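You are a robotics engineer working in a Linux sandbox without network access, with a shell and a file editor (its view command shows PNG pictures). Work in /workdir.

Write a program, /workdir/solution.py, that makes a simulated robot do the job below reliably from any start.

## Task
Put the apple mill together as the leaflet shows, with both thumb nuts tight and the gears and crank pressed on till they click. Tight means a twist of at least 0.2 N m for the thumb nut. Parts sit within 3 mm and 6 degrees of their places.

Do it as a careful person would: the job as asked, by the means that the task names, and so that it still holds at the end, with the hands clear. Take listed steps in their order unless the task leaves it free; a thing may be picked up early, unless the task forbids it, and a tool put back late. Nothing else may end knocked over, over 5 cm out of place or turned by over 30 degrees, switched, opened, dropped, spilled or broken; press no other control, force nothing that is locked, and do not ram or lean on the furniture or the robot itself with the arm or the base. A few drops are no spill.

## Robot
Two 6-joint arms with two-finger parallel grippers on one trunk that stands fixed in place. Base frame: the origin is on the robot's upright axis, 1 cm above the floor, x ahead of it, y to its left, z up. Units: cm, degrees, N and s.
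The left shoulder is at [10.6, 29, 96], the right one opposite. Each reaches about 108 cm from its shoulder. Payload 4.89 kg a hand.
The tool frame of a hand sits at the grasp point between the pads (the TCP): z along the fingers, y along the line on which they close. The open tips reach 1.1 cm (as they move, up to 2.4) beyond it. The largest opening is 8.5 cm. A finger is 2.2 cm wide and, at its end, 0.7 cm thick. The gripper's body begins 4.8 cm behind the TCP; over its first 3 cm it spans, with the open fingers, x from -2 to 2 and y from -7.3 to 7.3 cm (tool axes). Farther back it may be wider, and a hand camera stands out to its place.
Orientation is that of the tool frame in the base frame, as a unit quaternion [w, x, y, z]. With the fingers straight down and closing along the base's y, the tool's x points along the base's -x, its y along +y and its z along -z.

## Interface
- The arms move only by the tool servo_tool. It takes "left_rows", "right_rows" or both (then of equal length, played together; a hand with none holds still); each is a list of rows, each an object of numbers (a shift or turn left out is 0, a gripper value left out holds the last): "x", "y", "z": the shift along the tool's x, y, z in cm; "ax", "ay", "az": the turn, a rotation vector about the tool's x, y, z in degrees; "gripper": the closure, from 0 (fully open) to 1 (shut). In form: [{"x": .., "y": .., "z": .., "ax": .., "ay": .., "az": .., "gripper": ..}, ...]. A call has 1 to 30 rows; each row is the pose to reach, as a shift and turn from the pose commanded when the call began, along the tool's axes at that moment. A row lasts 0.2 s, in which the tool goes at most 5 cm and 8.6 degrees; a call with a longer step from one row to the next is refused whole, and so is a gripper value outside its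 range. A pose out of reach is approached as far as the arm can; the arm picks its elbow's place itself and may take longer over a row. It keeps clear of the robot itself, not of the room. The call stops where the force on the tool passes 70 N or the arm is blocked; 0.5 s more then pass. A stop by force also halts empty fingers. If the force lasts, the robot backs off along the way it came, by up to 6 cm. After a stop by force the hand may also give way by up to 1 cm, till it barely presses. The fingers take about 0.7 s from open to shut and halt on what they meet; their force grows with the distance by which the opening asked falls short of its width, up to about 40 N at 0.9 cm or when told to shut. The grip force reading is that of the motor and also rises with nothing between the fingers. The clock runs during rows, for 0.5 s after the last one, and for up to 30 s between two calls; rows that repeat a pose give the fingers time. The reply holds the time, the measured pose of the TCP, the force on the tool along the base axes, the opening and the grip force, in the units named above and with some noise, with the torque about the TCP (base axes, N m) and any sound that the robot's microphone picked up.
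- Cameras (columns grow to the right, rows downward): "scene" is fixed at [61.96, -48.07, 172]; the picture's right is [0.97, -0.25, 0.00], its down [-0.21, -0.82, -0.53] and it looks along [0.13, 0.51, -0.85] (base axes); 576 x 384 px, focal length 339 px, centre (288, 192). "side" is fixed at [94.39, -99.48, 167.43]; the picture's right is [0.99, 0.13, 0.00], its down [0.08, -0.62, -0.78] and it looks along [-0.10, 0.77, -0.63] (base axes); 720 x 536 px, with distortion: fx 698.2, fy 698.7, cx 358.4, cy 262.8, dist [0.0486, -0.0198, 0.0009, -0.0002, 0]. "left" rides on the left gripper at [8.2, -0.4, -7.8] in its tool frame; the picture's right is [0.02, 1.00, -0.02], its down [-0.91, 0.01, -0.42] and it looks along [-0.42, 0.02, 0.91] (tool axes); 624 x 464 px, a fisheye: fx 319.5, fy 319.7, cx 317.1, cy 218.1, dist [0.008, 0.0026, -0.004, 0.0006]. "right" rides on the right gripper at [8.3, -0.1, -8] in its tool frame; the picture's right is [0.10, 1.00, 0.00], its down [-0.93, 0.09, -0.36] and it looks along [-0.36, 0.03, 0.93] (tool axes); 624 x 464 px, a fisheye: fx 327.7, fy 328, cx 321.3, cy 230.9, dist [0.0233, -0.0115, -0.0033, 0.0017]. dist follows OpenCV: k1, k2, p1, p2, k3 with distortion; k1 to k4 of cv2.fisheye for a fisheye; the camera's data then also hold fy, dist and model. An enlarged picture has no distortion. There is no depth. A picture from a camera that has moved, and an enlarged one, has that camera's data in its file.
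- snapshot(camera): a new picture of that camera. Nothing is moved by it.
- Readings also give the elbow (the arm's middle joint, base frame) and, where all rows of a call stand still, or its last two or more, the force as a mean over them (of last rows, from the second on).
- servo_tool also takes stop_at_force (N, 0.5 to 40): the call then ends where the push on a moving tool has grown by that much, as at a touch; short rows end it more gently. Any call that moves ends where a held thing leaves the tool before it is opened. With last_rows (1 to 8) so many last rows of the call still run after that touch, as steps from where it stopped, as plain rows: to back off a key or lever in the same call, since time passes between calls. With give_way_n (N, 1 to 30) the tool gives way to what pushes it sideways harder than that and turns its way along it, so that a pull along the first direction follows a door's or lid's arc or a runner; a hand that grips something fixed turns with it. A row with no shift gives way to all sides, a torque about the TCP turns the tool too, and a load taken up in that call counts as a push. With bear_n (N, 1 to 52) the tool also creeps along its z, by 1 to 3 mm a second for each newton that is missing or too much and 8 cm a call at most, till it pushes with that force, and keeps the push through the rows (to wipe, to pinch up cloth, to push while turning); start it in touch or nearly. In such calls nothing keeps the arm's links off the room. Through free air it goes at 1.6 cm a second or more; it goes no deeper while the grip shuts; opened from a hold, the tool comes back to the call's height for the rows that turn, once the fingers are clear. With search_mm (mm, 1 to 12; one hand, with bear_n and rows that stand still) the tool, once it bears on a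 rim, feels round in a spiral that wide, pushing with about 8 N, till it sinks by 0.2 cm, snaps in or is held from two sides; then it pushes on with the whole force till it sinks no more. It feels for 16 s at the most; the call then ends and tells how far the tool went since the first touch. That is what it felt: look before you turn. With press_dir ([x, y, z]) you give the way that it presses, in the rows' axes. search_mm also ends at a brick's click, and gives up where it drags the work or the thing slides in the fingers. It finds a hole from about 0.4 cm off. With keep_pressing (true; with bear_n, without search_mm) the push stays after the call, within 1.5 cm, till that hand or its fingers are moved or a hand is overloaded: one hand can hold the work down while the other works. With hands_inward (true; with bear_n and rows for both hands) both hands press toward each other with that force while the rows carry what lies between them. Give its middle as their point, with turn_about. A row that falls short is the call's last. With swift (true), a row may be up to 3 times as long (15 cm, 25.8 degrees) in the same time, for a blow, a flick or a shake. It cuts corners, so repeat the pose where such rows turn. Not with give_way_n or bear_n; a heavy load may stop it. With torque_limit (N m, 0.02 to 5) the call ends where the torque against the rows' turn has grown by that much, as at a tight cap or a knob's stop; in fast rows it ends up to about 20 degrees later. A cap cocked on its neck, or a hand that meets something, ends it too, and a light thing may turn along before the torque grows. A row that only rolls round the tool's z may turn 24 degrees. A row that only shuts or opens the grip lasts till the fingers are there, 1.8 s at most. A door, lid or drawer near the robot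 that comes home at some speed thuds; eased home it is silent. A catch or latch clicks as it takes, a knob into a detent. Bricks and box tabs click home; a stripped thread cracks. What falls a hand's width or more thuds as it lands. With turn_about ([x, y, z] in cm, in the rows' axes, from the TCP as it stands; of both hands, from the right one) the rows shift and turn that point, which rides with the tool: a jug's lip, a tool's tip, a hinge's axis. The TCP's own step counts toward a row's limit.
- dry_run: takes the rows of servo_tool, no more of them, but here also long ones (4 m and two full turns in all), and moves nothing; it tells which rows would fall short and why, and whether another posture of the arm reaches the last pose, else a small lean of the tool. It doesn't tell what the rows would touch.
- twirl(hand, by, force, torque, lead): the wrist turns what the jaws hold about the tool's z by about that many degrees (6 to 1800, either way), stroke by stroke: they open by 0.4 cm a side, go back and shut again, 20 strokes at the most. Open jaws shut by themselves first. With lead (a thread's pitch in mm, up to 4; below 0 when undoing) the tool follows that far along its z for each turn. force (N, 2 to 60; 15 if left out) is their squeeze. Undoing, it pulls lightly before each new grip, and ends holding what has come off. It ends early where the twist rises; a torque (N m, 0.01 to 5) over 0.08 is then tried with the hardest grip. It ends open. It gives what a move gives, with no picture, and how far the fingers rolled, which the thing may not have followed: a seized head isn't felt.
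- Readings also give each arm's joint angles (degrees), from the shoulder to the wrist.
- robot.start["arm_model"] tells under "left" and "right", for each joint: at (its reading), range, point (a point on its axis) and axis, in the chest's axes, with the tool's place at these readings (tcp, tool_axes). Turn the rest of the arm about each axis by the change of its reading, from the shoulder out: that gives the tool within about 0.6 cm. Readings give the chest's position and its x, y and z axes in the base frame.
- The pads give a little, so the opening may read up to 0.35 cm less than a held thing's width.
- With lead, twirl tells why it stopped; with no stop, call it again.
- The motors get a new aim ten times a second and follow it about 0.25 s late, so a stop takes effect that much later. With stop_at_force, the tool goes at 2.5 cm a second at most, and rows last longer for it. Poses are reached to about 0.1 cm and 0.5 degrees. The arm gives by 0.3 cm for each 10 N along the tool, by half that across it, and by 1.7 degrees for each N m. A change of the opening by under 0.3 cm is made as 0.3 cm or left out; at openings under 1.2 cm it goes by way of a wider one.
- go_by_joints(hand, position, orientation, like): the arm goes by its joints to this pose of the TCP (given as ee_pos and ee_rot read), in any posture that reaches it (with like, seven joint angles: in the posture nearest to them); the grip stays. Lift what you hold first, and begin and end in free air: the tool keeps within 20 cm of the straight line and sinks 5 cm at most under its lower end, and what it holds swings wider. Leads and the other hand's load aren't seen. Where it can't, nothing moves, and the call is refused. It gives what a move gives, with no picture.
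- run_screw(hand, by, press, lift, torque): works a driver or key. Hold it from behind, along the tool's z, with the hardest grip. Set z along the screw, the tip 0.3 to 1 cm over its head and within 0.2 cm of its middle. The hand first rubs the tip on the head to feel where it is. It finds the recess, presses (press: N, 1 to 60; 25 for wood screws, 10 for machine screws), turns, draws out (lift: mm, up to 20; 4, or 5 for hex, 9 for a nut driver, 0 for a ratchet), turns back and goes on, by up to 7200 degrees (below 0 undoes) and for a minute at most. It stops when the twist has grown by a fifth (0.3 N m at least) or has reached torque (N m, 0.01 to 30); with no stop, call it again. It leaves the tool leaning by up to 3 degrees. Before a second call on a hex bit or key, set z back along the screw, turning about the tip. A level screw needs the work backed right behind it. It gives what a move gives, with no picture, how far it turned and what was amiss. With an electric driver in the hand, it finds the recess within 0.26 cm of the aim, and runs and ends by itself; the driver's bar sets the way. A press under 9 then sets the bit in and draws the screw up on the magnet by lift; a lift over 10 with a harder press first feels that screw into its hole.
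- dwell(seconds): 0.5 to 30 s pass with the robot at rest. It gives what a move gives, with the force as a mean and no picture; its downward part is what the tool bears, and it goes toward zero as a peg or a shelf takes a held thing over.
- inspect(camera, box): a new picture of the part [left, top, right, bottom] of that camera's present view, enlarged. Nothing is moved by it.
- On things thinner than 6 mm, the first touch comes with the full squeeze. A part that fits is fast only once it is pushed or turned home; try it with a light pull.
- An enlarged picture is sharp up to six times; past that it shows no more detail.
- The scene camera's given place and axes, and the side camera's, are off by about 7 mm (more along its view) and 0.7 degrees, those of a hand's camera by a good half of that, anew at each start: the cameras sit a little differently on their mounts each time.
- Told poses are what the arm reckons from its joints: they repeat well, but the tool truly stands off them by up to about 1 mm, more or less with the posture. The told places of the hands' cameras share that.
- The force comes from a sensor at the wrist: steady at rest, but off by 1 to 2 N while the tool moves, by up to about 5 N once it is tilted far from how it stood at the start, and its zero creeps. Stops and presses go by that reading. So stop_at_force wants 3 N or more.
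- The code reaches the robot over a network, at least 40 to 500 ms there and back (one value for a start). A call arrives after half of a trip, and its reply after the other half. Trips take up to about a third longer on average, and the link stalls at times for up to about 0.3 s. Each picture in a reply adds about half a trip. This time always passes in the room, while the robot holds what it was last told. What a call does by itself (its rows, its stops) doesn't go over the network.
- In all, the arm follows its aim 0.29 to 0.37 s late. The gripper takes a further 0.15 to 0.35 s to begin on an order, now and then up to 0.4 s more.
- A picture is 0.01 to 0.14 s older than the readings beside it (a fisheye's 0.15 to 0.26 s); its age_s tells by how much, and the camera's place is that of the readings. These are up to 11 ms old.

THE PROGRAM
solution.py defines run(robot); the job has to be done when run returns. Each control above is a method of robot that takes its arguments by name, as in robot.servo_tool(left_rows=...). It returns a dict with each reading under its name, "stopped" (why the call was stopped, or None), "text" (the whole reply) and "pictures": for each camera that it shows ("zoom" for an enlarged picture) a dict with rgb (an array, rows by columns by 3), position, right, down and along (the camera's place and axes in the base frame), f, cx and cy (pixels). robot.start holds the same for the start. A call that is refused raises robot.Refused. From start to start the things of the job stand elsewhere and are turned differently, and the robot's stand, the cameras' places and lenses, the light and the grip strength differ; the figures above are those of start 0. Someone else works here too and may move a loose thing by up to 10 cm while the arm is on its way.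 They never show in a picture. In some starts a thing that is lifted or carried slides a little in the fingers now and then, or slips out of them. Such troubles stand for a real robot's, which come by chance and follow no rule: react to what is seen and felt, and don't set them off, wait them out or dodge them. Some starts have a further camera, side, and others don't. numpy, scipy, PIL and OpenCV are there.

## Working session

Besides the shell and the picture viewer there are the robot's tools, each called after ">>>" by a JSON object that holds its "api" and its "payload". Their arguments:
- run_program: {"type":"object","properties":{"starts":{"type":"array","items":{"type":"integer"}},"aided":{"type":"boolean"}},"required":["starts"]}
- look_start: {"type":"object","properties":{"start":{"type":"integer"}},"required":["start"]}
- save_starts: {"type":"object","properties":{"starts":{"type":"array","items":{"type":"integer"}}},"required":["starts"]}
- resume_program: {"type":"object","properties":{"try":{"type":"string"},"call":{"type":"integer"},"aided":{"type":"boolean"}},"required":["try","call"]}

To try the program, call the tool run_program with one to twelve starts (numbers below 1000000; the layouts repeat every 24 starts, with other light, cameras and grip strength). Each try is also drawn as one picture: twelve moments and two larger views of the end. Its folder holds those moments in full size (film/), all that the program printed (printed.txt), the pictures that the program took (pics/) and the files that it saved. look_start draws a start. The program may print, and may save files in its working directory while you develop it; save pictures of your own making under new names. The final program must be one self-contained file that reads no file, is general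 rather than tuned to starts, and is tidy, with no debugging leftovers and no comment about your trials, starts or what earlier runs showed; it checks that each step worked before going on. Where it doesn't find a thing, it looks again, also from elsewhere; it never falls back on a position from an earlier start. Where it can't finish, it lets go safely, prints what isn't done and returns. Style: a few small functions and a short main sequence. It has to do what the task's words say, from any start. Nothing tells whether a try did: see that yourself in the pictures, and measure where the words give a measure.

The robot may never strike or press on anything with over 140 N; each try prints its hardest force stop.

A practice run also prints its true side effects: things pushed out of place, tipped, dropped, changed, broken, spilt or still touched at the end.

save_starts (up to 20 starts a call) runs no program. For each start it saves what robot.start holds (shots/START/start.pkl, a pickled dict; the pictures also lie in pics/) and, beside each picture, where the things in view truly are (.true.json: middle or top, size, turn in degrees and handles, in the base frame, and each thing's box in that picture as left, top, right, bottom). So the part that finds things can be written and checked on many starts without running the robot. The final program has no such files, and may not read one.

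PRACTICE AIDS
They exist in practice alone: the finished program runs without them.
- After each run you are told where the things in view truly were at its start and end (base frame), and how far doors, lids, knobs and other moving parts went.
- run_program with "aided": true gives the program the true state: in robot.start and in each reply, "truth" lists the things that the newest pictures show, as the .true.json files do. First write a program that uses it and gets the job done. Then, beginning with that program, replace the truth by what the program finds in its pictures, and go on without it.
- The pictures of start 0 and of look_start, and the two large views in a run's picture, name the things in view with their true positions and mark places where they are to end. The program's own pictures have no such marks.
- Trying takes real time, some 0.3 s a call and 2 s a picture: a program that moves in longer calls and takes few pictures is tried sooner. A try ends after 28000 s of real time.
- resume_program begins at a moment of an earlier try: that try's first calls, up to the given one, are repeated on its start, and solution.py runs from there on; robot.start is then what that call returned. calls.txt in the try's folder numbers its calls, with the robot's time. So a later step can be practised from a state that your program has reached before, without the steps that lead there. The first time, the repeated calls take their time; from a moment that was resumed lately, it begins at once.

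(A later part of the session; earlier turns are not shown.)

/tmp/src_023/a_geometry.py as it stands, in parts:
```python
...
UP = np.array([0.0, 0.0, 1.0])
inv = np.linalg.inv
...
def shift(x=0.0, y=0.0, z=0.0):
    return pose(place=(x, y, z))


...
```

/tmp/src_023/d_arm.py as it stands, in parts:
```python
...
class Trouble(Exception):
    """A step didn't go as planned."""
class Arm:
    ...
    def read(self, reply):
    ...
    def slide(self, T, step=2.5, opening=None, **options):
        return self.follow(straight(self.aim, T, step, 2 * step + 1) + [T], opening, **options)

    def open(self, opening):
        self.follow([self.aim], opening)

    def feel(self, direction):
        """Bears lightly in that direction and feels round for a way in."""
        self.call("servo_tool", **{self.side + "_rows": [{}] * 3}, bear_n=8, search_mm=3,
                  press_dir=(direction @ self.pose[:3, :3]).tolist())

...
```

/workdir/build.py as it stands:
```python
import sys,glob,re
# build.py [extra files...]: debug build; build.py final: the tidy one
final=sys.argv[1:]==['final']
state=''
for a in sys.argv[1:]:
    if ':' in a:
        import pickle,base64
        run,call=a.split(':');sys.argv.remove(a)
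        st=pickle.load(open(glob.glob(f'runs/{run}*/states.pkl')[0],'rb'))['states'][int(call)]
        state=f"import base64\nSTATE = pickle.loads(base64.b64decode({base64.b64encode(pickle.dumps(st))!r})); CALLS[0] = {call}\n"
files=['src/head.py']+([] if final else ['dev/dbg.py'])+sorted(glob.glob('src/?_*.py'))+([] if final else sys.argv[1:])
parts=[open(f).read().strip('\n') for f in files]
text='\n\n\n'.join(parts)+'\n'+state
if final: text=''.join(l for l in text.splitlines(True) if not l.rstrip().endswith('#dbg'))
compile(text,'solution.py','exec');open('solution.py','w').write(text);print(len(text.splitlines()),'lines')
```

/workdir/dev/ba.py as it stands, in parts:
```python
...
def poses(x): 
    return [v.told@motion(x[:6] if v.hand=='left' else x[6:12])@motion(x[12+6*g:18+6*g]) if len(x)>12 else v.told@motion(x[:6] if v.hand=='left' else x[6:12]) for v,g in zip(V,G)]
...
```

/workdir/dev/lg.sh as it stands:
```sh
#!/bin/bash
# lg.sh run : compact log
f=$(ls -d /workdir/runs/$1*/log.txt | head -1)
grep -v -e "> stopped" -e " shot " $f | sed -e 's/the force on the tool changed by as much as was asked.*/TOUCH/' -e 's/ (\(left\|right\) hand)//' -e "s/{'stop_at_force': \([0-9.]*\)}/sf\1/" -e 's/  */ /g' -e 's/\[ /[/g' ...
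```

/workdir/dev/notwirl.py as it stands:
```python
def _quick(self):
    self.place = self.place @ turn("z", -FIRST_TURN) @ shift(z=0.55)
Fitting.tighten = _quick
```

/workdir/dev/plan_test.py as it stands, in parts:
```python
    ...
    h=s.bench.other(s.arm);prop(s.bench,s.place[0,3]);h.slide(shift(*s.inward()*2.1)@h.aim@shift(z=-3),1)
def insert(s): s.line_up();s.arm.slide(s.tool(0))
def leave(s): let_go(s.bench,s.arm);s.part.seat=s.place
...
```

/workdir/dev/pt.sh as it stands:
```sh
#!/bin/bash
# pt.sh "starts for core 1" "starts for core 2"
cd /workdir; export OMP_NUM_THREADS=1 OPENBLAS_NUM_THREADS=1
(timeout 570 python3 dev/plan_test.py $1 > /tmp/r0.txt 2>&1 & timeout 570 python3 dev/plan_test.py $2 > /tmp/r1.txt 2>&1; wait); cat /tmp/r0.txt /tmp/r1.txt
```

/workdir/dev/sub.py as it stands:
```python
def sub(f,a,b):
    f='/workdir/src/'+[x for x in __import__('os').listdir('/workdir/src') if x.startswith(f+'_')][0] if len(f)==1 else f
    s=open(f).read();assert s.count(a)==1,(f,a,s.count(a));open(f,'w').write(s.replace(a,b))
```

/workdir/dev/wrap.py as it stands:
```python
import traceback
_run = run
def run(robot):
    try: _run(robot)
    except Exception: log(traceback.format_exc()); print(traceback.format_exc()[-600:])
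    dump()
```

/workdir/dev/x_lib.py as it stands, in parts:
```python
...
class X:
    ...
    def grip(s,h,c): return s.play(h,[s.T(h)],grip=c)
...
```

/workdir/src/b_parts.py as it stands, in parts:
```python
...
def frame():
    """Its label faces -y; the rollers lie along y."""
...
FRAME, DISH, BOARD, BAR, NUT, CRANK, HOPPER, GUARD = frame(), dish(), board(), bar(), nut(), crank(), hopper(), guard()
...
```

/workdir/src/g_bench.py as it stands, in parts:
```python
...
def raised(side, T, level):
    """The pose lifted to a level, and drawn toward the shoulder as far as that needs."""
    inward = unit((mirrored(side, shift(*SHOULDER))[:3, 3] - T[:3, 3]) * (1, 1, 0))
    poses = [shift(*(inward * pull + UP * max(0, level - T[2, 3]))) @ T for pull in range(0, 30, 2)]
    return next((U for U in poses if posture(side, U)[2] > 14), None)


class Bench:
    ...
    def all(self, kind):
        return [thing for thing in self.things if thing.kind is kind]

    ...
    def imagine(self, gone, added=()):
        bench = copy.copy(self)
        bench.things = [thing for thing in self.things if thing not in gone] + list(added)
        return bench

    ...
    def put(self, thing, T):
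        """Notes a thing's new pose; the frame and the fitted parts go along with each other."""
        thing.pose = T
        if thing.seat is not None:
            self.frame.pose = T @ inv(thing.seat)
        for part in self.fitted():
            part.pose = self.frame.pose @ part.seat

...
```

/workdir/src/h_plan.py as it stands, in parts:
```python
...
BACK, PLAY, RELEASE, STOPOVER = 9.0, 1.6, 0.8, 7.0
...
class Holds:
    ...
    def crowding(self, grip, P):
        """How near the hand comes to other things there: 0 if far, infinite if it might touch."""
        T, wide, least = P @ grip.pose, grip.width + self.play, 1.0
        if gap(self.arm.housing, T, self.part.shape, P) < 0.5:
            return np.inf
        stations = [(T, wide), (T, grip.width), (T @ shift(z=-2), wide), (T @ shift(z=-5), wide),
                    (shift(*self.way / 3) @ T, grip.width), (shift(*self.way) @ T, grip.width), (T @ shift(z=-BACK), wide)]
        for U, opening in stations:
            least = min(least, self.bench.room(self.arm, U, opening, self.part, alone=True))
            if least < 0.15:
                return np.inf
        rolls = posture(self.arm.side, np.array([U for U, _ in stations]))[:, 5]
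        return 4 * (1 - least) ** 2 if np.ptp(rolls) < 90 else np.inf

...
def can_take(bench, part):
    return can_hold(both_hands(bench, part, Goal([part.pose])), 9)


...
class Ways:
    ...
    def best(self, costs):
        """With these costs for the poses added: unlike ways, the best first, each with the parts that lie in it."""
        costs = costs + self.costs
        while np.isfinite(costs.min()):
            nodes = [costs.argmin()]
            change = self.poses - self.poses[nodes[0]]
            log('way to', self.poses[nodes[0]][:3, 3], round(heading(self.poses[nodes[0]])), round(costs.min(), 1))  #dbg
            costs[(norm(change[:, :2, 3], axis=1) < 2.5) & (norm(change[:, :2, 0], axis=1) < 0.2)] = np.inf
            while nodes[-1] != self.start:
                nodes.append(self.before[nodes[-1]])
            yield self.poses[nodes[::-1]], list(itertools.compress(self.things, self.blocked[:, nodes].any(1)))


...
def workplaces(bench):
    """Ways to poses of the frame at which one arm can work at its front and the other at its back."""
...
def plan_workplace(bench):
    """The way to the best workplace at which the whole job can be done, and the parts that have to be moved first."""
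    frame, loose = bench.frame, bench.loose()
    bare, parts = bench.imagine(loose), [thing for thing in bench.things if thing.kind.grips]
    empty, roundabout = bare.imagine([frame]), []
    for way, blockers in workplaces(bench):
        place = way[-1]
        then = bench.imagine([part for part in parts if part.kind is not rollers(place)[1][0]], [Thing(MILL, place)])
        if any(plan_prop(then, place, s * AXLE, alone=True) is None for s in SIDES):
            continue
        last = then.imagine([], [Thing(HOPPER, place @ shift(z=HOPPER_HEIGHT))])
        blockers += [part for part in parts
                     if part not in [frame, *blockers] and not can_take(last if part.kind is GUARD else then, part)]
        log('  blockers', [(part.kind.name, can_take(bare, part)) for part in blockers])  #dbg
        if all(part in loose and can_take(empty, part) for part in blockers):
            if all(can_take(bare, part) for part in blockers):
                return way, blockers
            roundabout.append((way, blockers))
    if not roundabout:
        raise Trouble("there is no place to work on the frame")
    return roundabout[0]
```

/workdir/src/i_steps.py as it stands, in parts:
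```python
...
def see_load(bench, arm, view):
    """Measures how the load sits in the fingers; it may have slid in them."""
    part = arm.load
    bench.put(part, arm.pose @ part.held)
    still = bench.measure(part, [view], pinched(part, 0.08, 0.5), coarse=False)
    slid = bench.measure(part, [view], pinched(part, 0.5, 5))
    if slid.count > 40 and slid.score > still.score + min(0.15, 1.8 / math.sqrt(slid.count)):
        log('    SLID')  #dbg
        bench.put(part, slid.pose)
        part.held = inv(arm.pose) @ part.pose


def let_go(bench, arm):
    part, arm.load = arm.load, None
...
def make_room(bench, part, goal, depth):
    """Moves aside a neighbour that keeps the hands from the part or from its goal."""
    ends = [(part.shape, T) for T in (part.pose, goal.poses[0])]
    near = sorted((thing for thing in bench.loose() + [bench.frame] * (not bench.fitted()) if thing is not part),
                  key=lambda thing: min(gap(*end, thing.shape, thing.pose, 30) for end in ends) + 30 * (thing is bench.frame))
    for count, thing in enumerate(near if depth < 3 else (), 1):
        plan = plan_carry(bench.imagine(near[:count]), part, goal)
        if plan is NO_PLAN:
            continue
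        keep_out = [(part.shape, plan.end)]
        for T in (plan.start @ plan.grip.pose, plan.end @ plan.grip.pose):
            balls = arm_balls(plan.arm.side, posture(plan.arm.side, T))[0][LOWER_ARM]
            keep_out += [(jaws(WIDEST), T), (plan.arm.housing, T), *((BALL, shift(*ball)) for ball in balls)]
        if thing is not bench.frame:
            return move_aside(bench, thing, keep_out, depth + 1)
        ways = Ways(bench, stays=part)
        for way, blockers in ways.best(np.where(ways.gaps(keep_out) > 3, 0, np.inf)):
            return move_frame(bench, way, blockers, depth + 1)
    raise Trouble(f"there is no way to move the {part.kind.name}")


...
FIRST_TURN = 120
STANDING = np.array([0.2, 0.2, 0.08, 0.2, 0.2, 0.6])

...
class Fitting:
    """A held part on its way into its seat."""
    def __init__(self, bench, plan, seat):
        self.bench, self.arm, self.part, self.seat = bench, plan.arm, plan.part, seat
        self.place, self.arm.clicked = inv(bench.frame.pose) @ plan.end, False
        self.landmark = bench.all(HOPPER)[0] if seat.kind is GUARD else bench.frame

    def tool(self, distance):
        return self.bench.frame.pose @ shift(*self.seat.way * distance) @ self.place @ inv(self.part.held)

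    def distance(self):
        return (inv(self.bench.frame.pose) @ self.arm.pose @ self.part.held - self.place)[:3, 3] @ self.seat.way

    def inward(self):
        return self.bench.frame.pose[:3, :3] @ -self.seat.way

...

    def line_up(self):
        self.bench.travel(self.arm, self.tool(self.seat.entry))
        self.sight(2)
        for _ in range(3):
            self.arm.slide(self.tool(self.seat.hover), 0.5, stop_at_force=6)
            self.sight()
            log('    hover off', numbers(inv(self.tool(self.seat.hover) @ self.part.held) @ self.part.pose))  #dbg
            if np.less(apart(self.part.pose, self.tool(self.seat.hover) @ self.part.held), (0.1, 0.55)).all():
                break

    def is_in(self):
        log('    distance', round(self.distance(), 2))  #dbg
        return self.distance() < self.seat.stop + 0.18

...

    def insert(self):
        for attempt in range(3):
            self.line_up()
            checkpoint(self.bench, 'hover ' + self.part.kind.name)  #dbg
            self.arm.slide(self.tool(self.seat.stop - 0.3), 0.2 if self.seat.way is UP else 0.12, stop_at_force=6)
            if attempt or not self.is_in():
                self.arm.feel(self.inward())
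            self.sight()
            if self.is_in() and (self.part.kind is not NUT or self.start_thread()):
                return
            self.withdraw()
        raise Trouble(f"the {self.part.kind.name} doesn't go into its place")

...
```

View /tmp/m.png

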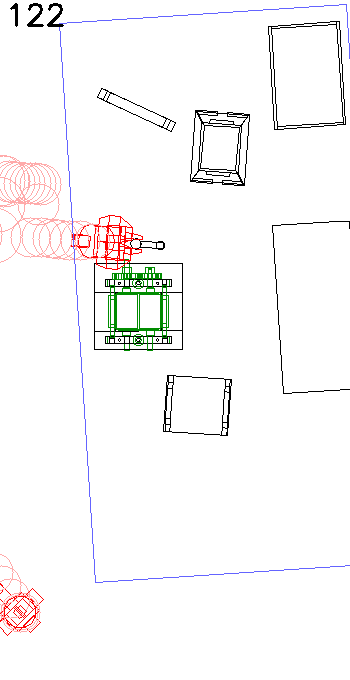

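```bash
cd /workdir && cat > /tmp/e.py <<'E'
exec(open('dev/sub.py').read())
sub('h','''        stations = [(T, wide), (T, grip.width), (T @ shift(z=-2), wide), (T @ shift(z=-5), wide),
                    (shift(*self.way / 3) @ T, grip.width), (shift(*self.way) @ T, grip.width), (T @ shift(z=-BACK), wide)]
''','''        out = shift(*self.way) @ T
        held = [T, shift(*self.way / 3) @ T, out] + [raised(self.arm.side, out, out[2, 3] + rise) for rise in (4, 8)]
        stations = [(T @ shift(z=-back), wide) for back in (0, 2, 5, BACK)] + [(U, grip.width) for U in held if U is not None]
''')
sub('h','''        """With these costs for the poses added: unlike ways, the best first, each with the parts that lie in it."""
        costs = costs + self.costs
        while np.isfinite(costs.min()):
            nodes = [costs.argmin()]''','''        """With these costs for the poses added, the ways from the best on: cost, poses and the parts that lie in it."""
        costs = costs + self.costs
        while np.isfinite(costs.min()):
            cost, nodes = costs.min(), [costs.argmin()]''')
sub('h','yield self.poses[nodes[::-1]]','yield cost, self.poses[nodes[::-1]]')
sub('i','for way, blockers in ways.best','for _, way, blockers in ways.best')
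sub('h','''    empty, roundabout = bare.imagine([frame]), []
    for way, blockers in workplaces(bench):
        place = way[-1]
''','''    empty, best = bare.imagine([frame]), (np.inf, None, None)
    for cost, way, blockers in workplaces(bench):
        if cost >= best[0]:
            break
        place = way[-1]
''')
sub('h','''            if all(can_take(bare, part) for part in blockers):
                return way, blockers
            roundabout.append((way, blockers))
    if not roundabout:
        raise Trouble("there is no place to work on the frame")
    return roundabout[0]''','''            detour = 0 if all(can_take(bare, part) for part in blockers) else 12
            best = min(best, (cost + detour, way, blockers), key=first)
    if best[1] is None:
        raise Trouble("there is no place to work on the frame")
    return best[1:]''')
sub('i','''        self.place, self.arm.clicked = inv(bench.frame.pose) @ plan.end, False
''','''        self.place, self.aside, self.arm.clicked = inv(bench.frame.pose) @ plan.end, np.zeros(3), False
''')
sub('i','shift(*self.seat.way * distance) @ self.place','shift(*self.seat.way * distance + self.aside) @ self.place')
sub('i','''    def line_up(self):
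''','''    def line_up(self):
        self.aside = np.zeros(3)
''')
sub('i','''    def insert(self):
''','''    def advance(self):
        self.arm.slide(self.tool(self.seat.stop - 0.3), 0.2 if self.seat.way is UP else 0.12, stop_at_force=6)

    def peck(self):
        """Where the part has caught, eases it off and tries the spots round about."""
        middle, caught = self.aside, self.distance()
        for spot in PECKS @ [(1, 0, 0), np.cross(self.seat.way, (1, 0, 0))]:
            self.arm.slide(self.tool(caught + 0.25), 0.2)
            self.aside = middle + spot
            if self.arm.slide(self.tool(caught + 0.25), 0.07, stop_at_force=5):
                self.advance()
            if self.is_in():
                return
            if self.distance() < caught - 0.5:
                return self.peck()

    def insert(self):
        """A part that is held by one wall would tilt while the hand feels round, so it is only pecked in."""
''')
sub('i','''            self.arm.slide(self.tool(self.seat.stop - 0.3), 0.2 if self.seat.way is UP else 0.12, stop_at_force=6)
            if attempt or not self.is_in():
                self.arm.feel(self.inward())
''','''            self.advance()
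            if self.part.kind in (DISH, HOPPER) or attempt == 2:
                if not self.is_in():
                    self.peck()
            elif attempt or not self.is_in():
                self.arm.feel(self.inward())
''')
sub('i','''STANDING = ''','''PECKS = 0.14 * np.array(sorted(itertools.product((0, 1, -1, 2, -2), repeat=2), key=norm)[1:13])
STANDING = ''')
sub('i','''        bench.put(part, slid.pose)
        part.held = inv(arm.pose) @ part.pose
''','''        bench.put(part, slid.pose)
    elif still.count > 250 and still.score > 0.55:
        bench.put(part, still.pose)
    part.held = inv(arm.pose) @ part.pose
''')
E
python3 /tmp/e.py && sed -i 's/s.line_up();s.arm.slide/s.line_up();s.arm.slide/' dev/plan_test.py && dev/pt.sh "1 122 0 2 3" "127 128 129 130 131 132 133 134 135 136 137 138 139 140 141 142 143"
```

```text
1 [ 94. -18.] -14 -> [ 74. -12.] -14 craL0 hopR3 disR0 boaR2 boaL2 nutL0 fraR0 geaR6 fraR0 disR0 rolR0 rolR3 boaL2 boaR1 barR2 barR2 nutR1 nutL1 geaR5 geaR6 craL19> craR6 hopR2 guaL0 ok 33 s
122 [84.  9.] -165 -> [70.  7.] -180 geaL0 fraL0 disL7> disL0 rolR0 rolR3 boaL1 boaL1 barR2 barR2 nutL1 nutR1 hopL1 geaL6 geaL6 craL20> craL8 hopL1 guaL0 ok 16 s
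0 [83. 11.] -84 -> [72.  6.] -159 hopR1 geaL0 fraL0 disL0 rolL0 rolL3 boaL1 boaL1 barR3 barR3 nutL8> nutR1 nutR1 geaL5 geaL6 hopR1 craR33> craL17> craL6 hopR1 guaL0 ok 26 s
2 [ 87. -10.] -165 -> [ 79. -16.] -180 nutL0 fraL0 disR0 rolR0 rolR3 boaL6 boaL2 barR2 barR2 nutL8> nutR1 nutR1 hopR2 geaL5 geaL6 craR24> craL17> craL6 hopR1 guaL2 ok 17 s
3 [73. 25.] -170 -> [73. 25.] -170 disL0 rolL0 rolL3 boaL1 boaL1 barL3 barR3 nutL1 nutL1 geaL5 geaL6 craR17> craL6 hopL1 guaL0 ok 10 s
127 [91. 11.] -78 -> [77. 20.] 4 disL0 geaR0 fraL0 disL0 rolR3 rolR5 boaL1 boaL1 barR5 barR7 nutR8> nutL1 nutL1 geaR5 geaR6 craR24> craR6 hopL1 guaL0 ok 11 s
128 [88. -2.] 102 -> [69. -9.] -176 craL0 geaR0 fraR1 disL0 rolL0 rolL3 boaL1 boaL1 barR2 barR2 nutL1 nutR1 geaR12> geaL5 geaR13> geaL6 craL17> craL6 hopR1 guaL0 ok 21 s
129 [ 79. -12.] 91 -> [ 74. -13.] 174 disR0 fraR0 disR0 rolL1 rolL9 boaR1 boaL1 barR13> barL2 barR2 nutR8> nutR1 nutR1 hopR1 geaL5 geaR13> geaL6 craR19> craL6 hopR1 guaL1 ok 22 s
130 [84. 17.] -74 -> [81. 23.] -149 disL0 fraL0 disL0 rolL0 rolR4 boaL1 boaL1 barL3 barR20> barL2 nutL1 nutR8> nutL1 geaL5 geaR13> geaL6 craL25> craR18> craL6 hopL1 guaL0 ok 28 s
131 [76.  1.] 109 -> [71. 10.] 177 disR0 fraL0 disR0 rolL0 rolL3 boaL1 boaL1 barR3 barR2 nutL2 nutR1 geaR12> geaL5 geaL6 craL13> craL6 hopL1 guaL0 ok 14 s
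132 [ 91. -17.] -89 -> [ 76. -17.] 174 disL0 fraR0 disL0 rolL1 rolL7 boaR2 boaL1 barR2 barR2 nutR9> nutR1 nutR1 hopR1 geaL5 geaR13> geaL6 craR13> craL6 hopR1 guaL1 ok 13 s
133 [80.  9.] 83 -> [65.  5.] 173 disL0 geaR0 fraL0 disL0 rolR0 rolR3 boaL1 boaL1 barR2 barR2 nutL1 nutL1 hopL1 geaL7 geaL6 craL6 hopL1 guaL0 ok 11 s
134 [79. -3.] -154 -> [66. -5.] -176 fraL0 disL0 rolR0 rolR3 boaL1 boaL1 barR2 barR2 nutL1 nutR1 geaR13> geaL5 geaL6 craL8 hopL1 guaL0 ok 12 s
135 [ 80. -12.] -17 -> [ 72. -10.] -17 craR3 fraR0 disL3 rolR0 rolR3 boaL1 boaR1 barR2 barR3 nutR1 nutR1 geaR5 geaR6 craR24> craL17> craR6 hopL1 guaL0 ok 17 s
136 [77. 17.] 16 -> [77. 19.] 9 fraL0 disL0 rolL2 rolL3 boaL1 boaL1 barR3 barR16> barL2 nutR8> nutL1 nutL1 hopR1 geaR5 geaR6 craR17> craR6 hopR1 guaL0 ok 17 s
137 [78.  3.] 176 -> [68.  7.] -176 geaL0 fraL0 disL0 rolL1 rolL3 boaL1 boaL1 barR7 barR9 nutL1 nutR1 hopR1 craR0 geaL5 geaR13> geaL6 craR16> craL8 hopR1 guaL0 ok 20 s
138 [92. -9.] -89 -> [73. -6.] -21 disL0 craL0 nutR0 nutR0 fraR0 disL0 rolR0 rolR3 boaL1 boaR1 barR2 barR3 nutR1 nutR1 hopR1 geaR5 geaR6 craL17> craR6 hopR1 guaL0 ok 16 s
139 [86. 13.] 28 -> [73. 13.] 5 geaL0 fraL0 disL0 rolR1 rolR5 boaL1 boaL1 barR3 barR3 nutR1 nutL1 geaL12> geaR5 geaR6 craR26> craR18> craR6 hopL1 guaL0 ok 17 s
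140 [ 90. -16.] -116 -> [ 80. -22.] -146 hopR1 fraR0 disR0 rolL2 rolR3 boaR3 boaR2 barR2 barR2 nutL8> nutR1 nutR1 geaL5 geaL6 craL7 hopR1 guaL7> guaR0 ok 12 s
141 [81.  9.] -86 -> [70. 10.] -146 geaL0 fraL0 disL0 rolL0 rolL4 boaL1 boaL1 hopR1 barR3 barR4 nutR1 nutR1 geaL5 geaR13> geaL6 craR13> craL6 hopR1 guaL0 ok 17 s
142 [95.  2.] -85 -> [82. 27.] -2 disL0 boaR4 boaL0 fraL1 disL0 rolR4 rolR4 boaL2 boaR8> boaL1 barR6 barL5 nutR8> nutL1 nutR8> nutL1 geaR5 geaR6 craR8 hopL1 guaL2 ok 11 s
143 [83. -2.] 99 -> [74.  7.] -178 disR0 fraL1 disR0 rolL0 rolL3 boaL1 boaL1 barR3 barR2 nutR9> nutL2 nutR1 geaL5 geaL6 craR17> craL6 hopR1 guaL0 ok 12 s
```

```bash
cd /workdir && cat > /tmp/bias.py <<'E'
_lu = Fitting.line_up
def _biased(self):
    _lu(self)
    if self.part.kind is DISH:
        self.aside = np.array([0.2, 0.0, 0]); self.arm.slide(self.tool(self.seat.hover))
Fitting.line_up = _biased
E
python3 build.py dev/notwirl.py /tmp/bias.py dev/wrap.py; cat dev/br.sh
```

```text
1898 lines
#!/bin/bash
# br.sh run : brief log, a line a part
/workdir/dev/lg.sh $1 300 | python3 -c "
import sys,re
out=[]
for l in sys.stdin:
    l=l.strip();t=l.split(' ',1)[-1]
    if t.startswith('plan'): out.append('\n'+l.split(' [')[0].replace('plan ',''))
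    elif t.startswith('distance'): out.append('d'+t[9:])
    elif t.startswith('seated'): out.append('seat'+re.sub('^[a-z ]*',' ',t))
    elif 'since the first touch' in t: out.append('FEEL'+t.split(':')[-1])
    elif 'heard' in t: out.append(t[1:].strip().upper())
    elif t.startswith(('TROUBLE','SLID','Traceback','workplace')): out.append(t[:90])
    elif t.startswith('checkpoint') and 'hover' not in t: out.append('@'+t.split()[1])
    elif 'twirl' in t: out.append('twirl')
print(' '.join(out))"
```

>>> {"api": "run_program", "payload": {"starts": [1,0], "aided": true}}

```text
start 1: the program ran to its end; ended at 454 s after 190 calls; force stops 0; side effects: none; picture: runs/024_start1/film.png
truly, at the start (base frame, cm): mill frame middle [93.2, -19.0, 81.0], turned -14.0 degrees; pulp dish middle [73.7, 4.2, 76.1], turned -108.0 degrees; long roller middle [88.2, -42.6, 77.8], turned -105.0 degrees; short roller middle [91.7, -34.2, 77.8], turned -105.0 degrees; scraper board middle [81.7, 16.7, 78.2], turned -112.0 degrees; bearing bar middle [77.8, -56.5, 74.5], turned -29.0 degrees; scraper board middle [78.7, 23.0, 78.2], turned -94.0 degrees; bearing bar middle [80.0, -70.1, 74.5], turned -146.0 degrees; hopper middle [101.4, 11.3, 78.1], turned 11.0 degrees; finger guard middle [95.4, 35.2, 75.0], turned 54.0 degrees; large gear middle [62.7, -56.7, 75.3], turned 27.0 degrees; small gear middle [104.4, -3.5, 75.3], turned 62.0 degrees; crank middle [67.8, -13.4, 75.1], turned -17.0 degrees; thumb nut middle [59.4, -37.8, 74.9], turned 129.0 degrees; thumb nut middle [84.1, 0.0, 74.9], turned 69.0 degrees; roller rest middle [91.0, -38.8, 76.0], turned -105.0 degrees
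truly, at the end (base frame, cm): mill frame middle [74.2, -38.2, 83.2], turned -3.0 degrees; pulp dish middle [57.0, -74.9, 76.1], turned -20.0 degrees; long roller middle [90.5, -46.3, 78.9], turned -92.0 degrees; short roller middle [92.7, -37.4, 78.5], turned -95.0 degrees; scraper board middle [90.0, 39.0, 78.2], turned -35.0 degrees; bearing bar middle [77.8, -56.5, 74.5], turned -29.0 degrees; scraper board middle [102.0, 27.0, 78.2], turned -59.0 degrees; bearing bar middle [80.0, -70.1, 74.5], turned -146.0 degrees; hopper middle [102.0, -75.0, 78.1], turned -22.0 degrees; finger guard middle [95.4, 35.2, 75.0], turned 54.0 degrees; large gear middle [62.7, -56.7, 75.3], turned 27.0 degrees; small gear middle [104.4, -3.5, 75.3], turned 62.0 degrees; crank middle [82.0, 42.9, 75.1], turned 56.0 degrees; thumb nut middle [59.4, -37.8, 74.9], turned 129.0 degrees; thumb nut middle [54.0, -63.0, 74.9], turned 117.0 degrees
Mishap: the frame met something.
Mishap: the frame slipped out of the fingers.
Mishap: the right arm was stopped in row 10 (right hand): the held thing left the tool; the commanded pose is now the measured one.
Mishap: the frame is not to be seen.
Mishap: the frame is not to be seen.
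Not fitted: pulp dish, long roller, short roller, scraper board, bearing bar, thumb nut, small gear, large gear, crank, hopper, finger guard.

start 0: the program ran to its end; ended at 1293 s after 522 calls; force stops 0; side effects: none; picture: runs/024_start0/film.png
truly, at the start (base frame, cm): mill frame middle [82.0, 11.0, 80.1], turned -84.0 degrees; pulp dish middle [72.5, 29.6, 75.3], turned 100.0 degrees; long roller middle [91.0, 36.8, 77.0], turned -7.0 degrees; short roller middle [82.2, 39.0, 77.0], turned -7.0 degrees; scraper board middle [63.9, 40.7, 77.4], turned -68.0 degrees; bearing bar middle [87.6, -20.6, 73.6], turned 5.0 degrees; scraper board middle [63.4, 48.4, 77.4], turned -61.0 degrees; bearing bar middle [82.4, -30.9, 73.6], turned -130.0 degrees; hopper middle [88.5, -8.5, 77.3], turned -179.0 degrees; finger guard middle [67.0, 57.9, 74.1], turned 174.0 degrees; large gear middle [66.5, -18.3, 74.4], turned 68.0 degrees; small gear middle [64.6, 1.3, 74.4], turned 30.0 degrees; crank middle [109.3, -26.4, 74.2], turned -127.0 degrees; thumb nut middle [61.9, 21.4, 74.0], turned -86.0 degrees; thumb nut middle [70.4, -34.7, 74.0], turned 68.0 degrees; roller rest middle [86.9, 39.0, 75.1], turned -7.0 degrees
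truly, at the end (base frame, cm): mill frame middle [70.4, 5.1, 80.1], turned 6.0 degrees; pulp dish middle [70.1, 6.3, 76.9], turned -174.0 degrees; long roller middle [73.3, 5.1, 84.5], turned 7.0 degrees; short roller middle [67.4, 5.5, 84.5], turned 6.0 degrees; scraper board middle [63.7, 5.6, 85.4], turned 6.0 degrees; bearing bar middle [69.5, 13.4, 85.8], turned 6.0 degrees; scraper board middle [76.8, 7.1, 85.4], turned 6.0 degrees; bearing bar middle [71.0, -0.7, 85.8], turned -174.0 degrees; hopper middle [70.3, 6.5, 91.8], turned 6.0 degrees; finger guard middle [70.2, 6.5, 95.8], turned -174.0 degrees; large gear middle [74.2, -2.8, 84.5], turned 7.0 degrees; small gear middle [68.4, -3.5, 84.5], turned 6.0 degrees; crank middle [74.8, -7.1, 81.5], turned 7.0 degrees; thumb nut middle [69.5, 13.4, 88.1], turned 172.0 degrees; thumb nut middle [71.0, -0.7, 88.1], turned -22.0 degrees
Mishap: the fingers missed the small gear.
Mishap: there is no free way for the right arm.
The mill is put together.
```

```bash
cd /workdir; dev/br.sh 024_start1; dev/lg.sh 024_start1 200 | awk '/plan frame/{n++} n>=1' | head -34; dev/br.sh 024_start0
```

```text
@34 
93 crank left .0 direct 
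138 hopper right 3.3 direct 
175 pulp dish right .0 direct 
206 scraper board left .0 direct 
235 scraper board left 2.0 direct 
258 thumb nut right .1 direct 
293 frame right .5 direct TROUBLE the frame met something TROUBLE the frame slipped out of the fingers TROUBLE the right arm was stopped in row 10: the held thing left the tool; the commanded p TROUBLE the frame is not to be seen TROUBLE the frame is not to be seen
 293 plan frame right .5 direct [79.51 12.23 73.87] tool z [.25 -.06 -.97] [.25 -.06 -.97]
 296 #120 r 20 at [89.15 -23.93 93.88] err [.08 .03 -.05 .08 -.19 -.19] F [.2 -.4 .9] w 3.33 
 298 fit frame .73 1066 [.01 .02 .02 . .09 .06]
 299 #122 r 3 at [90.27 -24.21 90.02] err [.01 .02 -.01 .1 -.28 -.13] F [-.2 -.2 .6] w 3.33 
 300 #123 r 12 sf6 at [91.53 -24.55 85.19] err [-.01 0 0 -.2 -.01 .02] F [.2 .2 .5] w 3.33 
 302 #124 r 1 at [91.53 -24.53 85.21] err [-.01 .02 -.02 -.1 -.02 -.11] F [1.8 .7 1.7] w 1.81 
 304 #125 r 7 at [91.5 -24.53 87.74] err [.04 .01 .04 .94 .2 -.37] F [1. .6 -30.2] w 1.85 
 310 #126 r 30 sf30 at [80.79 -15.83 87.75] err [.04 .05 . .26 .38 -.22] F [. -.2 -32.7] w 1.92 
 312 #127 r 30 sf30 at [77.87 -12.72 88.94] err [-3.05 -9.76 -.38 -.05 -1.22 -.15] F [-3.5 -8.1 4.6] w 2.29 stopped in row 11: TOUCH
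 312 TROUBLE the frame met something
 314 #128 r 11 sf40 at [77.71 -13.47 88.94] err [-1.08 -.77 -3.61 .5 .05 .17] F [-9.8 -5.6 -9.2] w .78 stopped in row 6: TOUCH
 314 TROUBLE the frame slipped out of the fingers
 317 #129 r 28 at [73.58 -41.73 100.47] err [-5.17 42.32 12.53 .64 -11.13 -20.58] F [-.7 -.1 .9] w .0 stopped in row 10: the held thing left the tool; the commanded pose is now the measured one
 317 TROUBLE the right arm was stopped in row 10: the held thing left the tool; the commanded pose is now the measured one
 320 #130 r 18 at [39.99 -68.21 112.73] err [-.14 -.16 .27 -.26 -.02 -.08] F [-.1 -.5 .5] w .0 
 322 #131 r 15 at [73.03 -34.03 109.91] err [-.05 .06 .06 .25 -.03 -.03] F [-1.2 -.4 .8] w 8.51 
 326 #133 r 12 at [70.96 -76.05 109.95] err [-.06 -.04 .04 .06 .03 .17] F [-.7 -.1 .9] w 8.51 
 329 #135 r 16 at [58.96 -64. 109.92] err [.05 -.03 .07 -.2 -.05 .12] F [-.8 -.2 1.1] w 8.51 
 333 #137 r 18 at [62.97 -48.03 110.01] err [. .04 0 .08 -.12 .07] F [-.6 -.9 .] w 8.51 
 336 #139 r 10 at [73.02 -50. 110.01] err [.01 -.02 -.01 -.11 .06 -.2] F [.4 -1.4 .] w 8.51 
 339 #141 r 12 at [67.03 -10.04 110.02] err [.04 -.03 .01 . .18 .32] F [.6 -.3 -.3] w 8.51 
 343 #143 r 15 at [61.07 -24.06 110.03] err [-.08 -.05 . -.11 -.06 -.03] F [.7 -.1 -.2] w 8.51 
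 347 #145 r 20 at [40.11 -68.07 113.01] err [-.13 .03 -.01 .11 -.04 -.33] F [.2 -.1 .2] w 8.51 
 349 #146 l 15 at [73.04 33.98 109.91] err [-.01 -.06 .08 -.12 -.27 -.05] F [2.1 -.2 .7] w 8.47 
 352 #148 l 12 at [71. 76.03 109.98] err [-.03 . .01 -.32 -.05 -.04] F [.9 -.7 .3] w 8.47 
 356 #150 l 16 at [58.98 64.06 110.] err [.03 .05 -.03 -.04 -.11 .03] F [1.4 -.9 2.3] w 8.47 
 360 #152 l 18 at [63. 47.99 109.98] err [0 .01 .02 -.02 .29 -.11] F [.1 -.3 .3] w 8.47 
 363 #154 l 9 at [73.06 50.02 109.98] err [.01 .06 .02 -.07 -.06 -.09] F [-2.8 -.2 .] w 8.47 
 366 #156 l 12 at [66.98 10. 109.99] err [0 -.02 . -.19 -.15 .19] F [-3. -.9 1.] w 8.47 
 370 #158 l 15 at [61.01 24.02 110.02] err [-.02 .02 -.01 .23 -.17 .] F [-2.7 -.2 -.1] w 8.47 
 372 fit frame .08 3369 [.01 -.01 .01 -.01 0 .46]
 372 fit hopper .57 1691 [.02 .01 -.07 .04 .07 -.09]
 372 fit finger guard .73 550 [-.01 .03 -.03 -.02 -.01 .01]
 372 fit pulp dish .48 1040 [.03 . .12 .02 -.01 -.01]
@34 
87 hopper right .6 direct 
132 small gear left .0 direct TROUBLE the fingers missed the small gear @86 
215 small gear left .0 direct 
248 frame left .0 direct 
287 pulp dish left .0 direct d.44 d.43 d.47 d.46 d.4 d.44 d.45 d.42 d.44 d.46 d.44 d.44 d.17 d.16 seat .52 [-.12 .03 .27 -.05 .79 -.29] @166 
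382 long roller left .0 direct d-.04 d-.06 seat .54 [.04 -.04 -.01 .45 .06 -.01] @181 
414 short roller left 3.3 direct d-.03 d.0 seat .62 [.09 -.07 -.09 .78 . -.05] @198 
446 scraper board left 1.2 direct d-.07 d-.1 seat .67 [.11 -.07 .03 .06 -.42 -.1] @213 
478 scraper board left 1.1 direct d-.1 d-.12 seat .67 [-.19 -.05 .01 -.04 1.39 -.13] @228 
512 bearing bar right 5.2 direct d.01 d.03 seat .83 [.04 .01 -.01 1.14 .16 -.27] @246 
560 bearing bar right 2.4 direct d.09 d.09 seat .83 [-.02 -.02 .06 .04 -.29 .1] @261 
599 thumb nut right .6 direct d.62 d.65 d.58 seat .67 [.08 .02 -.03 -.35 -.18 .03] @281 
651 thumb nut left .7 direct d.71 d.72 d.67 seat .76 [.07 -.04 .06 -.03 -.14 .01] @300 
702 small gear left 12.5 stopover 
731 small gear right 5.5 direct d.15 d.13 HEARD: SNAP seat .41 [-.05 -.1 .05 -1.1 -.74 -2.75] @345 
865 large gear right 5.9 direct d1.47 FEEL [.35, .2, .11] d1.3 TROUBLE there is no free way for the right arm @400 
1088 large gear right 5.9 direct d1.42 FEEL [-.15, 1.25, .08] d.08 HEARD: SNAP seat .38 [-.05 -.01 .01 1.12 -.74 1.77] @432 
1260 hopper right .8 direct 
1302 crank right 23.6 stopover 
1333 crank right 5.8 direct d.13 d.13 HEARD: SNAP seat .7 [.17 .02 .13 -.04 -.09 .59] @488 
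1446 hopper left .6 direct d.03 d-.0 seat .78 [-.02 -.01 -.01 -.17 .06 -.19] @505 
1489 finger guard left .0 direct d.67 FEEL [.12, .27, -.67] SLID d.02 seat .89 [-.03 .03 .1 -.04 .6 0] @521
```

View /workdir/runs/024_start1/film.png

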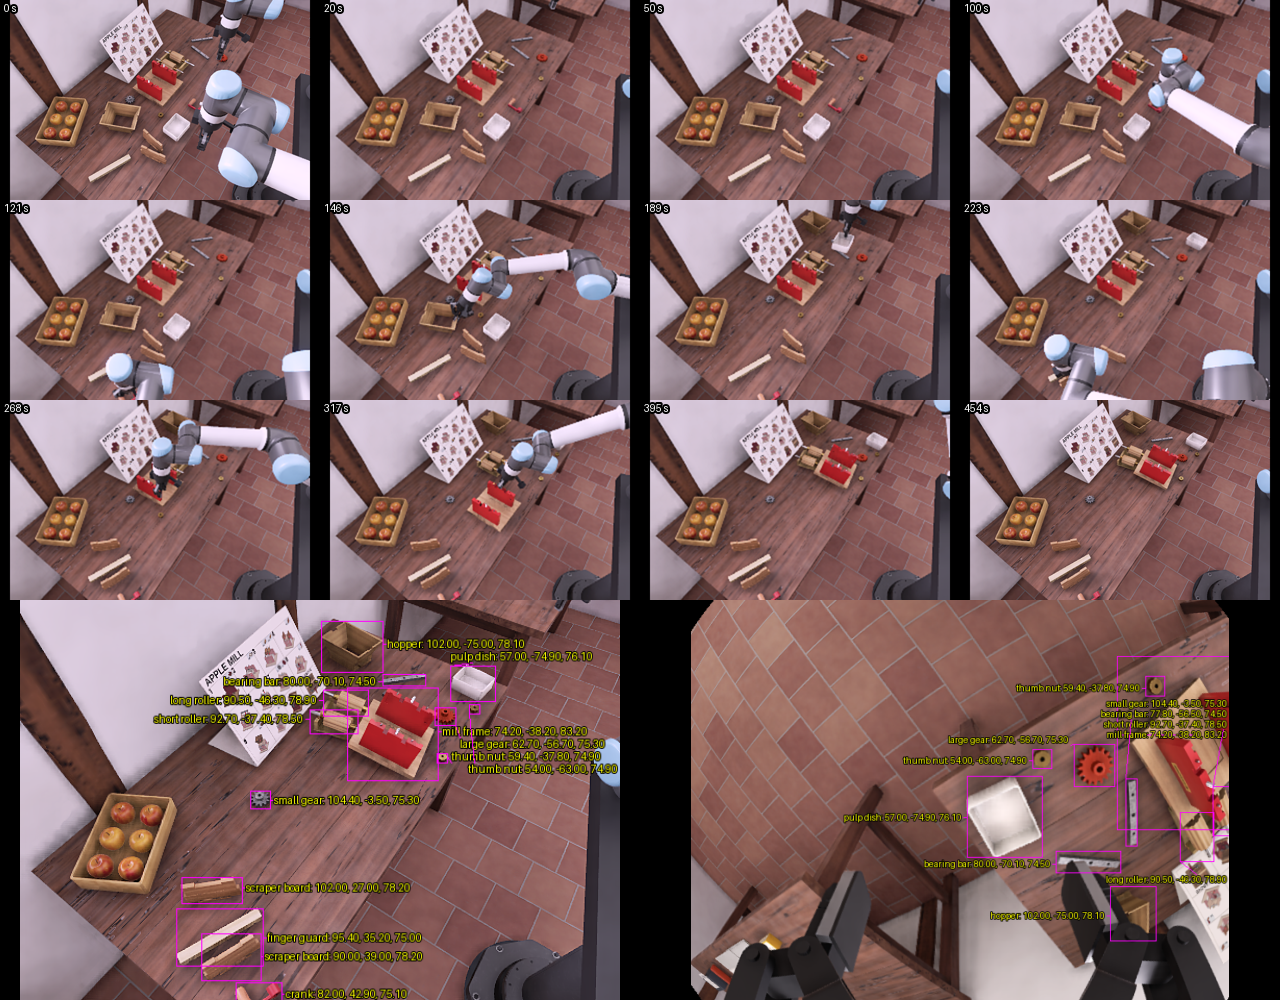

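```bash
cd /workdir && dev/lg.sh 024_start0 130 | awk '/plan frame/{n++} n>=1' | head -16;  dev/lg.sh 024_start0 130 | awk '/hover pulp/{n++} n>=1' | head -24; dev/lg.sh 024_start0 130 | grep -B12 "seated pulp"
```

```text
 248 plan frame left .0 direct [70.05 6.21 73.08] tool z [. 0 -1.] [. 0 -1.]
 251 #100 l 21 at [76.52 10.38 93.14] err [-.06 .2 .01 .33 .18 -.26] F [-.6 .7 .2] w 3.25 
 253 fit frame .75 995 [-.06 .01 .02 .06 .06 -.02]
 255 #102 l 3 at [76.33 10.45 89.1] err [0 .02 .07 .39 .12 -.28] F [-.7 .3 .3] w 3.25 
 257 #103 l 11 sf6 at [76.33 10.45 84.19] err [0 . -.02 -.01 .02 -.28] F [-.9 .5 .4] w 3.25 
 258 #104 l 1 at [76.26 10.41 84.18] err [-.04 -.07 -.01 -.01 .02 .2] F [-2.8 .5 .6] w 1.8 
 261 #105 l 7 at [76.35 10.46 86.74] err [.01 .05 .03 .23 -.05 .28] F [-.8 .8 -14.9] w 1.8 
 268 #106 l 30 sf30 at [77.44 1.42 86.7] err [-.02 -.03 .06 . .12 .06] F [. 1.2 -15.2] w 1.8 
 276 #107 l 30 sf30 at [76.33 -.93 86.76] err [-.09 -.1 .01 -.42 -.04 .27] F [-.5 .7 -15.5] w 1.8 
 279 #108 l 11 sf30 at [70.83 -.91 86.74] err [-.09 -.08 .03 -.31 -.04 .27] F [-.1 .9 -15.1] w 1.8 
 282 #109 l 8 sf40 at [70.77 -.91 84.23] err [-.03 -.07 -.06 -.66 .06 .38] F [.2 -.5 -12.] w 1.8 
 283 #110 l 1 at [70.79 -.83 84.13] err [-.06 . .04 -.07 -.25 -.19] F [-.1 .3 .3] w 2.55 
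 284 #111 l 5 at [70.75 -.82 93.15] err [-.02 . .02 -.07 -.2 -.19] F [-.5 .8 -.3] w 2.55 
 286 fit frame .72 996 [.17 -.05 . .03 .04 -.31]
 287 plan pulp dish left .0 direct [70.23 6.17 74.53] tool z [. . -1.] [. 0 -1.]
 289 #113 l 12 at [73.66 24.09 86.73] err [-.08 .03 .05 -.12 .17 .27] F [-.6 .3 .5] w 1.88 
 314 checkpoint 125 hover pulp dish
 316 #126 l 9 sf6 at [76.01 6.78 79.62] err [0 -.06 -.75 .04 -.16 .01] F [-1.1 1. .9] w .28 stopped in row 8: TOUCH
 316 distance .44
 318 #127 l 3 at [75.97 6.77 79.86] err [. -.02 .01 .04 -.16 .01] F [-.8 .6 -1.6] w .28 
 319 #128 l 3 sf5 at [75.9 6.87 79.87] err [.04 .04 0 .04 -.16 .01] F [-.7 .4 -1.5] w .28 
 320 #129 l 6 sf6 at [75.96 6.83 79.61] err [.08 -.01 -.74 .03 0 .01] F [-1.1 .8 1.1] w .28 stopped in row 5: TOUCH
 320 distance .43
 322 #130 l 3 at [75.9 7. 79.88] err [-.09 .03 -.01 .04 -.16 .01] F [. .4 -1.6] w .28 
 324 #131 l 6 sf5 at [75.95 6.63 79.84] err [0 .01 .03 .04 -.16 .01] F [. .5 -1.4] w .28 
 325 #132 l 6 sf6 at [75.95 6.63 79.63] err [. .02 -.76 -.13 -.01 .01] F [-.5 .5 .7] w .28 stopped in row 5: TOUCH
 325 distance .47
 327 #133 l 3 at [75.97 6.63 79.88] err [. -.01 -.01 .11 -.08 .01] F [-.6 .9 -1.5] w .28 
 328 #134 l 4 sf5 at [76.03 6.79 79.81] err [-.01 .06 .06 .11 -.08 .01] F [-.7 .5 -1.8] w .28 
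 330 #135 l 6 sf6 at [76.04 6.77 79.63] err [.01 .05 -.76 -.05 -.09 .01] F [-.5 .4 -1.1] w .28 stopped in row 3: TOUCH
 330 distance .46
 331 #136 l 3 at [76.07 6.81 79.84] err [-.03 .02 .03 -.07 .4 .] F [-.6 .7 -1.8] w .28 
 333 #137 l 6 sf5 at [75.83 6.82 79.83] err [-.06 -.02 .04 -.07 .4 .] F [.3 .4 -1.6] w .28 
 334 #138 l 6 sf6 at [75.84 6.76 79.61] err [. -.03 -.74 .35 .01 .01] F [-.4 .5 .] w .28 stopped in row 4: TOUCH
 334 distance .4
 336 #139 l 3 at [75.76 6.83 79.91] err [-.08 .05 -.04 -.04 -.25 .01] F [-.6 1. -2.] w .28 
 337 #140 l 6 sf5 at [76.06 6.89 79.84] err [.03 .02 .03 -.04 -.25 .01] F [-1. .7 -1.3] w .28 
 339 #141 l 6 sf6 at [76.1 6.88 79.62] err [.04 -.02 -.75 .04 -.16 .01] F [-.4 .6 .4] w .28 stopped in row 5: TOUCH
 339 distance .44
 340 #142 l 3 at [76.01 6.91 79.86] err [.01 .07 .01 -.38 .06 .] F [-.5 .4 -1.7] w .28 
 372 #160 l 3 at [76.21 6.8 79.87] err [-.01 .02 0 .11 .08 .01] F [-.2 .5 -1.7] w .28 
 374 #161 l 9 sf5 at [75.59 6.74 79.82] err [0 .08 .05 .11 .08 .01] F [-.5 .2 -2.] w .28 
 376 #162 l 6 sf6 at [75.65 6.8 79.23] err [-.06 .02 -.36 -1.11 .11 .] F [-.4 .4 1.2] w .33 stopped in row 6: TOUCH
 376 distance .17
 378 fit pulp dish .34 105 [-.02 .01 .09 -.02 .29 -.13]
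 378 fit pulp dish .42 102 [. -.33 .32 .41 .12 .18]
 378 fit frame .61 239 [.01 -.01 -.01 -.01 .08 .02]
 378 distance .16
 379 #164 l 1 at [75.61 6.8 79.16] err [0 .04 .07 .4 .1 .] F [-.8 .3 .2] w 1.07 
 380 #165 l 5 at [75.76 6.91 88.21] err [-.03 . -.01 .2 .1 .] F [. .7 -.2] w 1.07 
 382 fit frame .79 685 [.03 -.03 .03 .05 -.06 .03]
 382 fit pulp dish .52 334 [-.12 .03 .27 -.05 .79 -.29]
 382 seated pulp dish .52 [-.12 .03 .27 -.05 .79 -.29]
```

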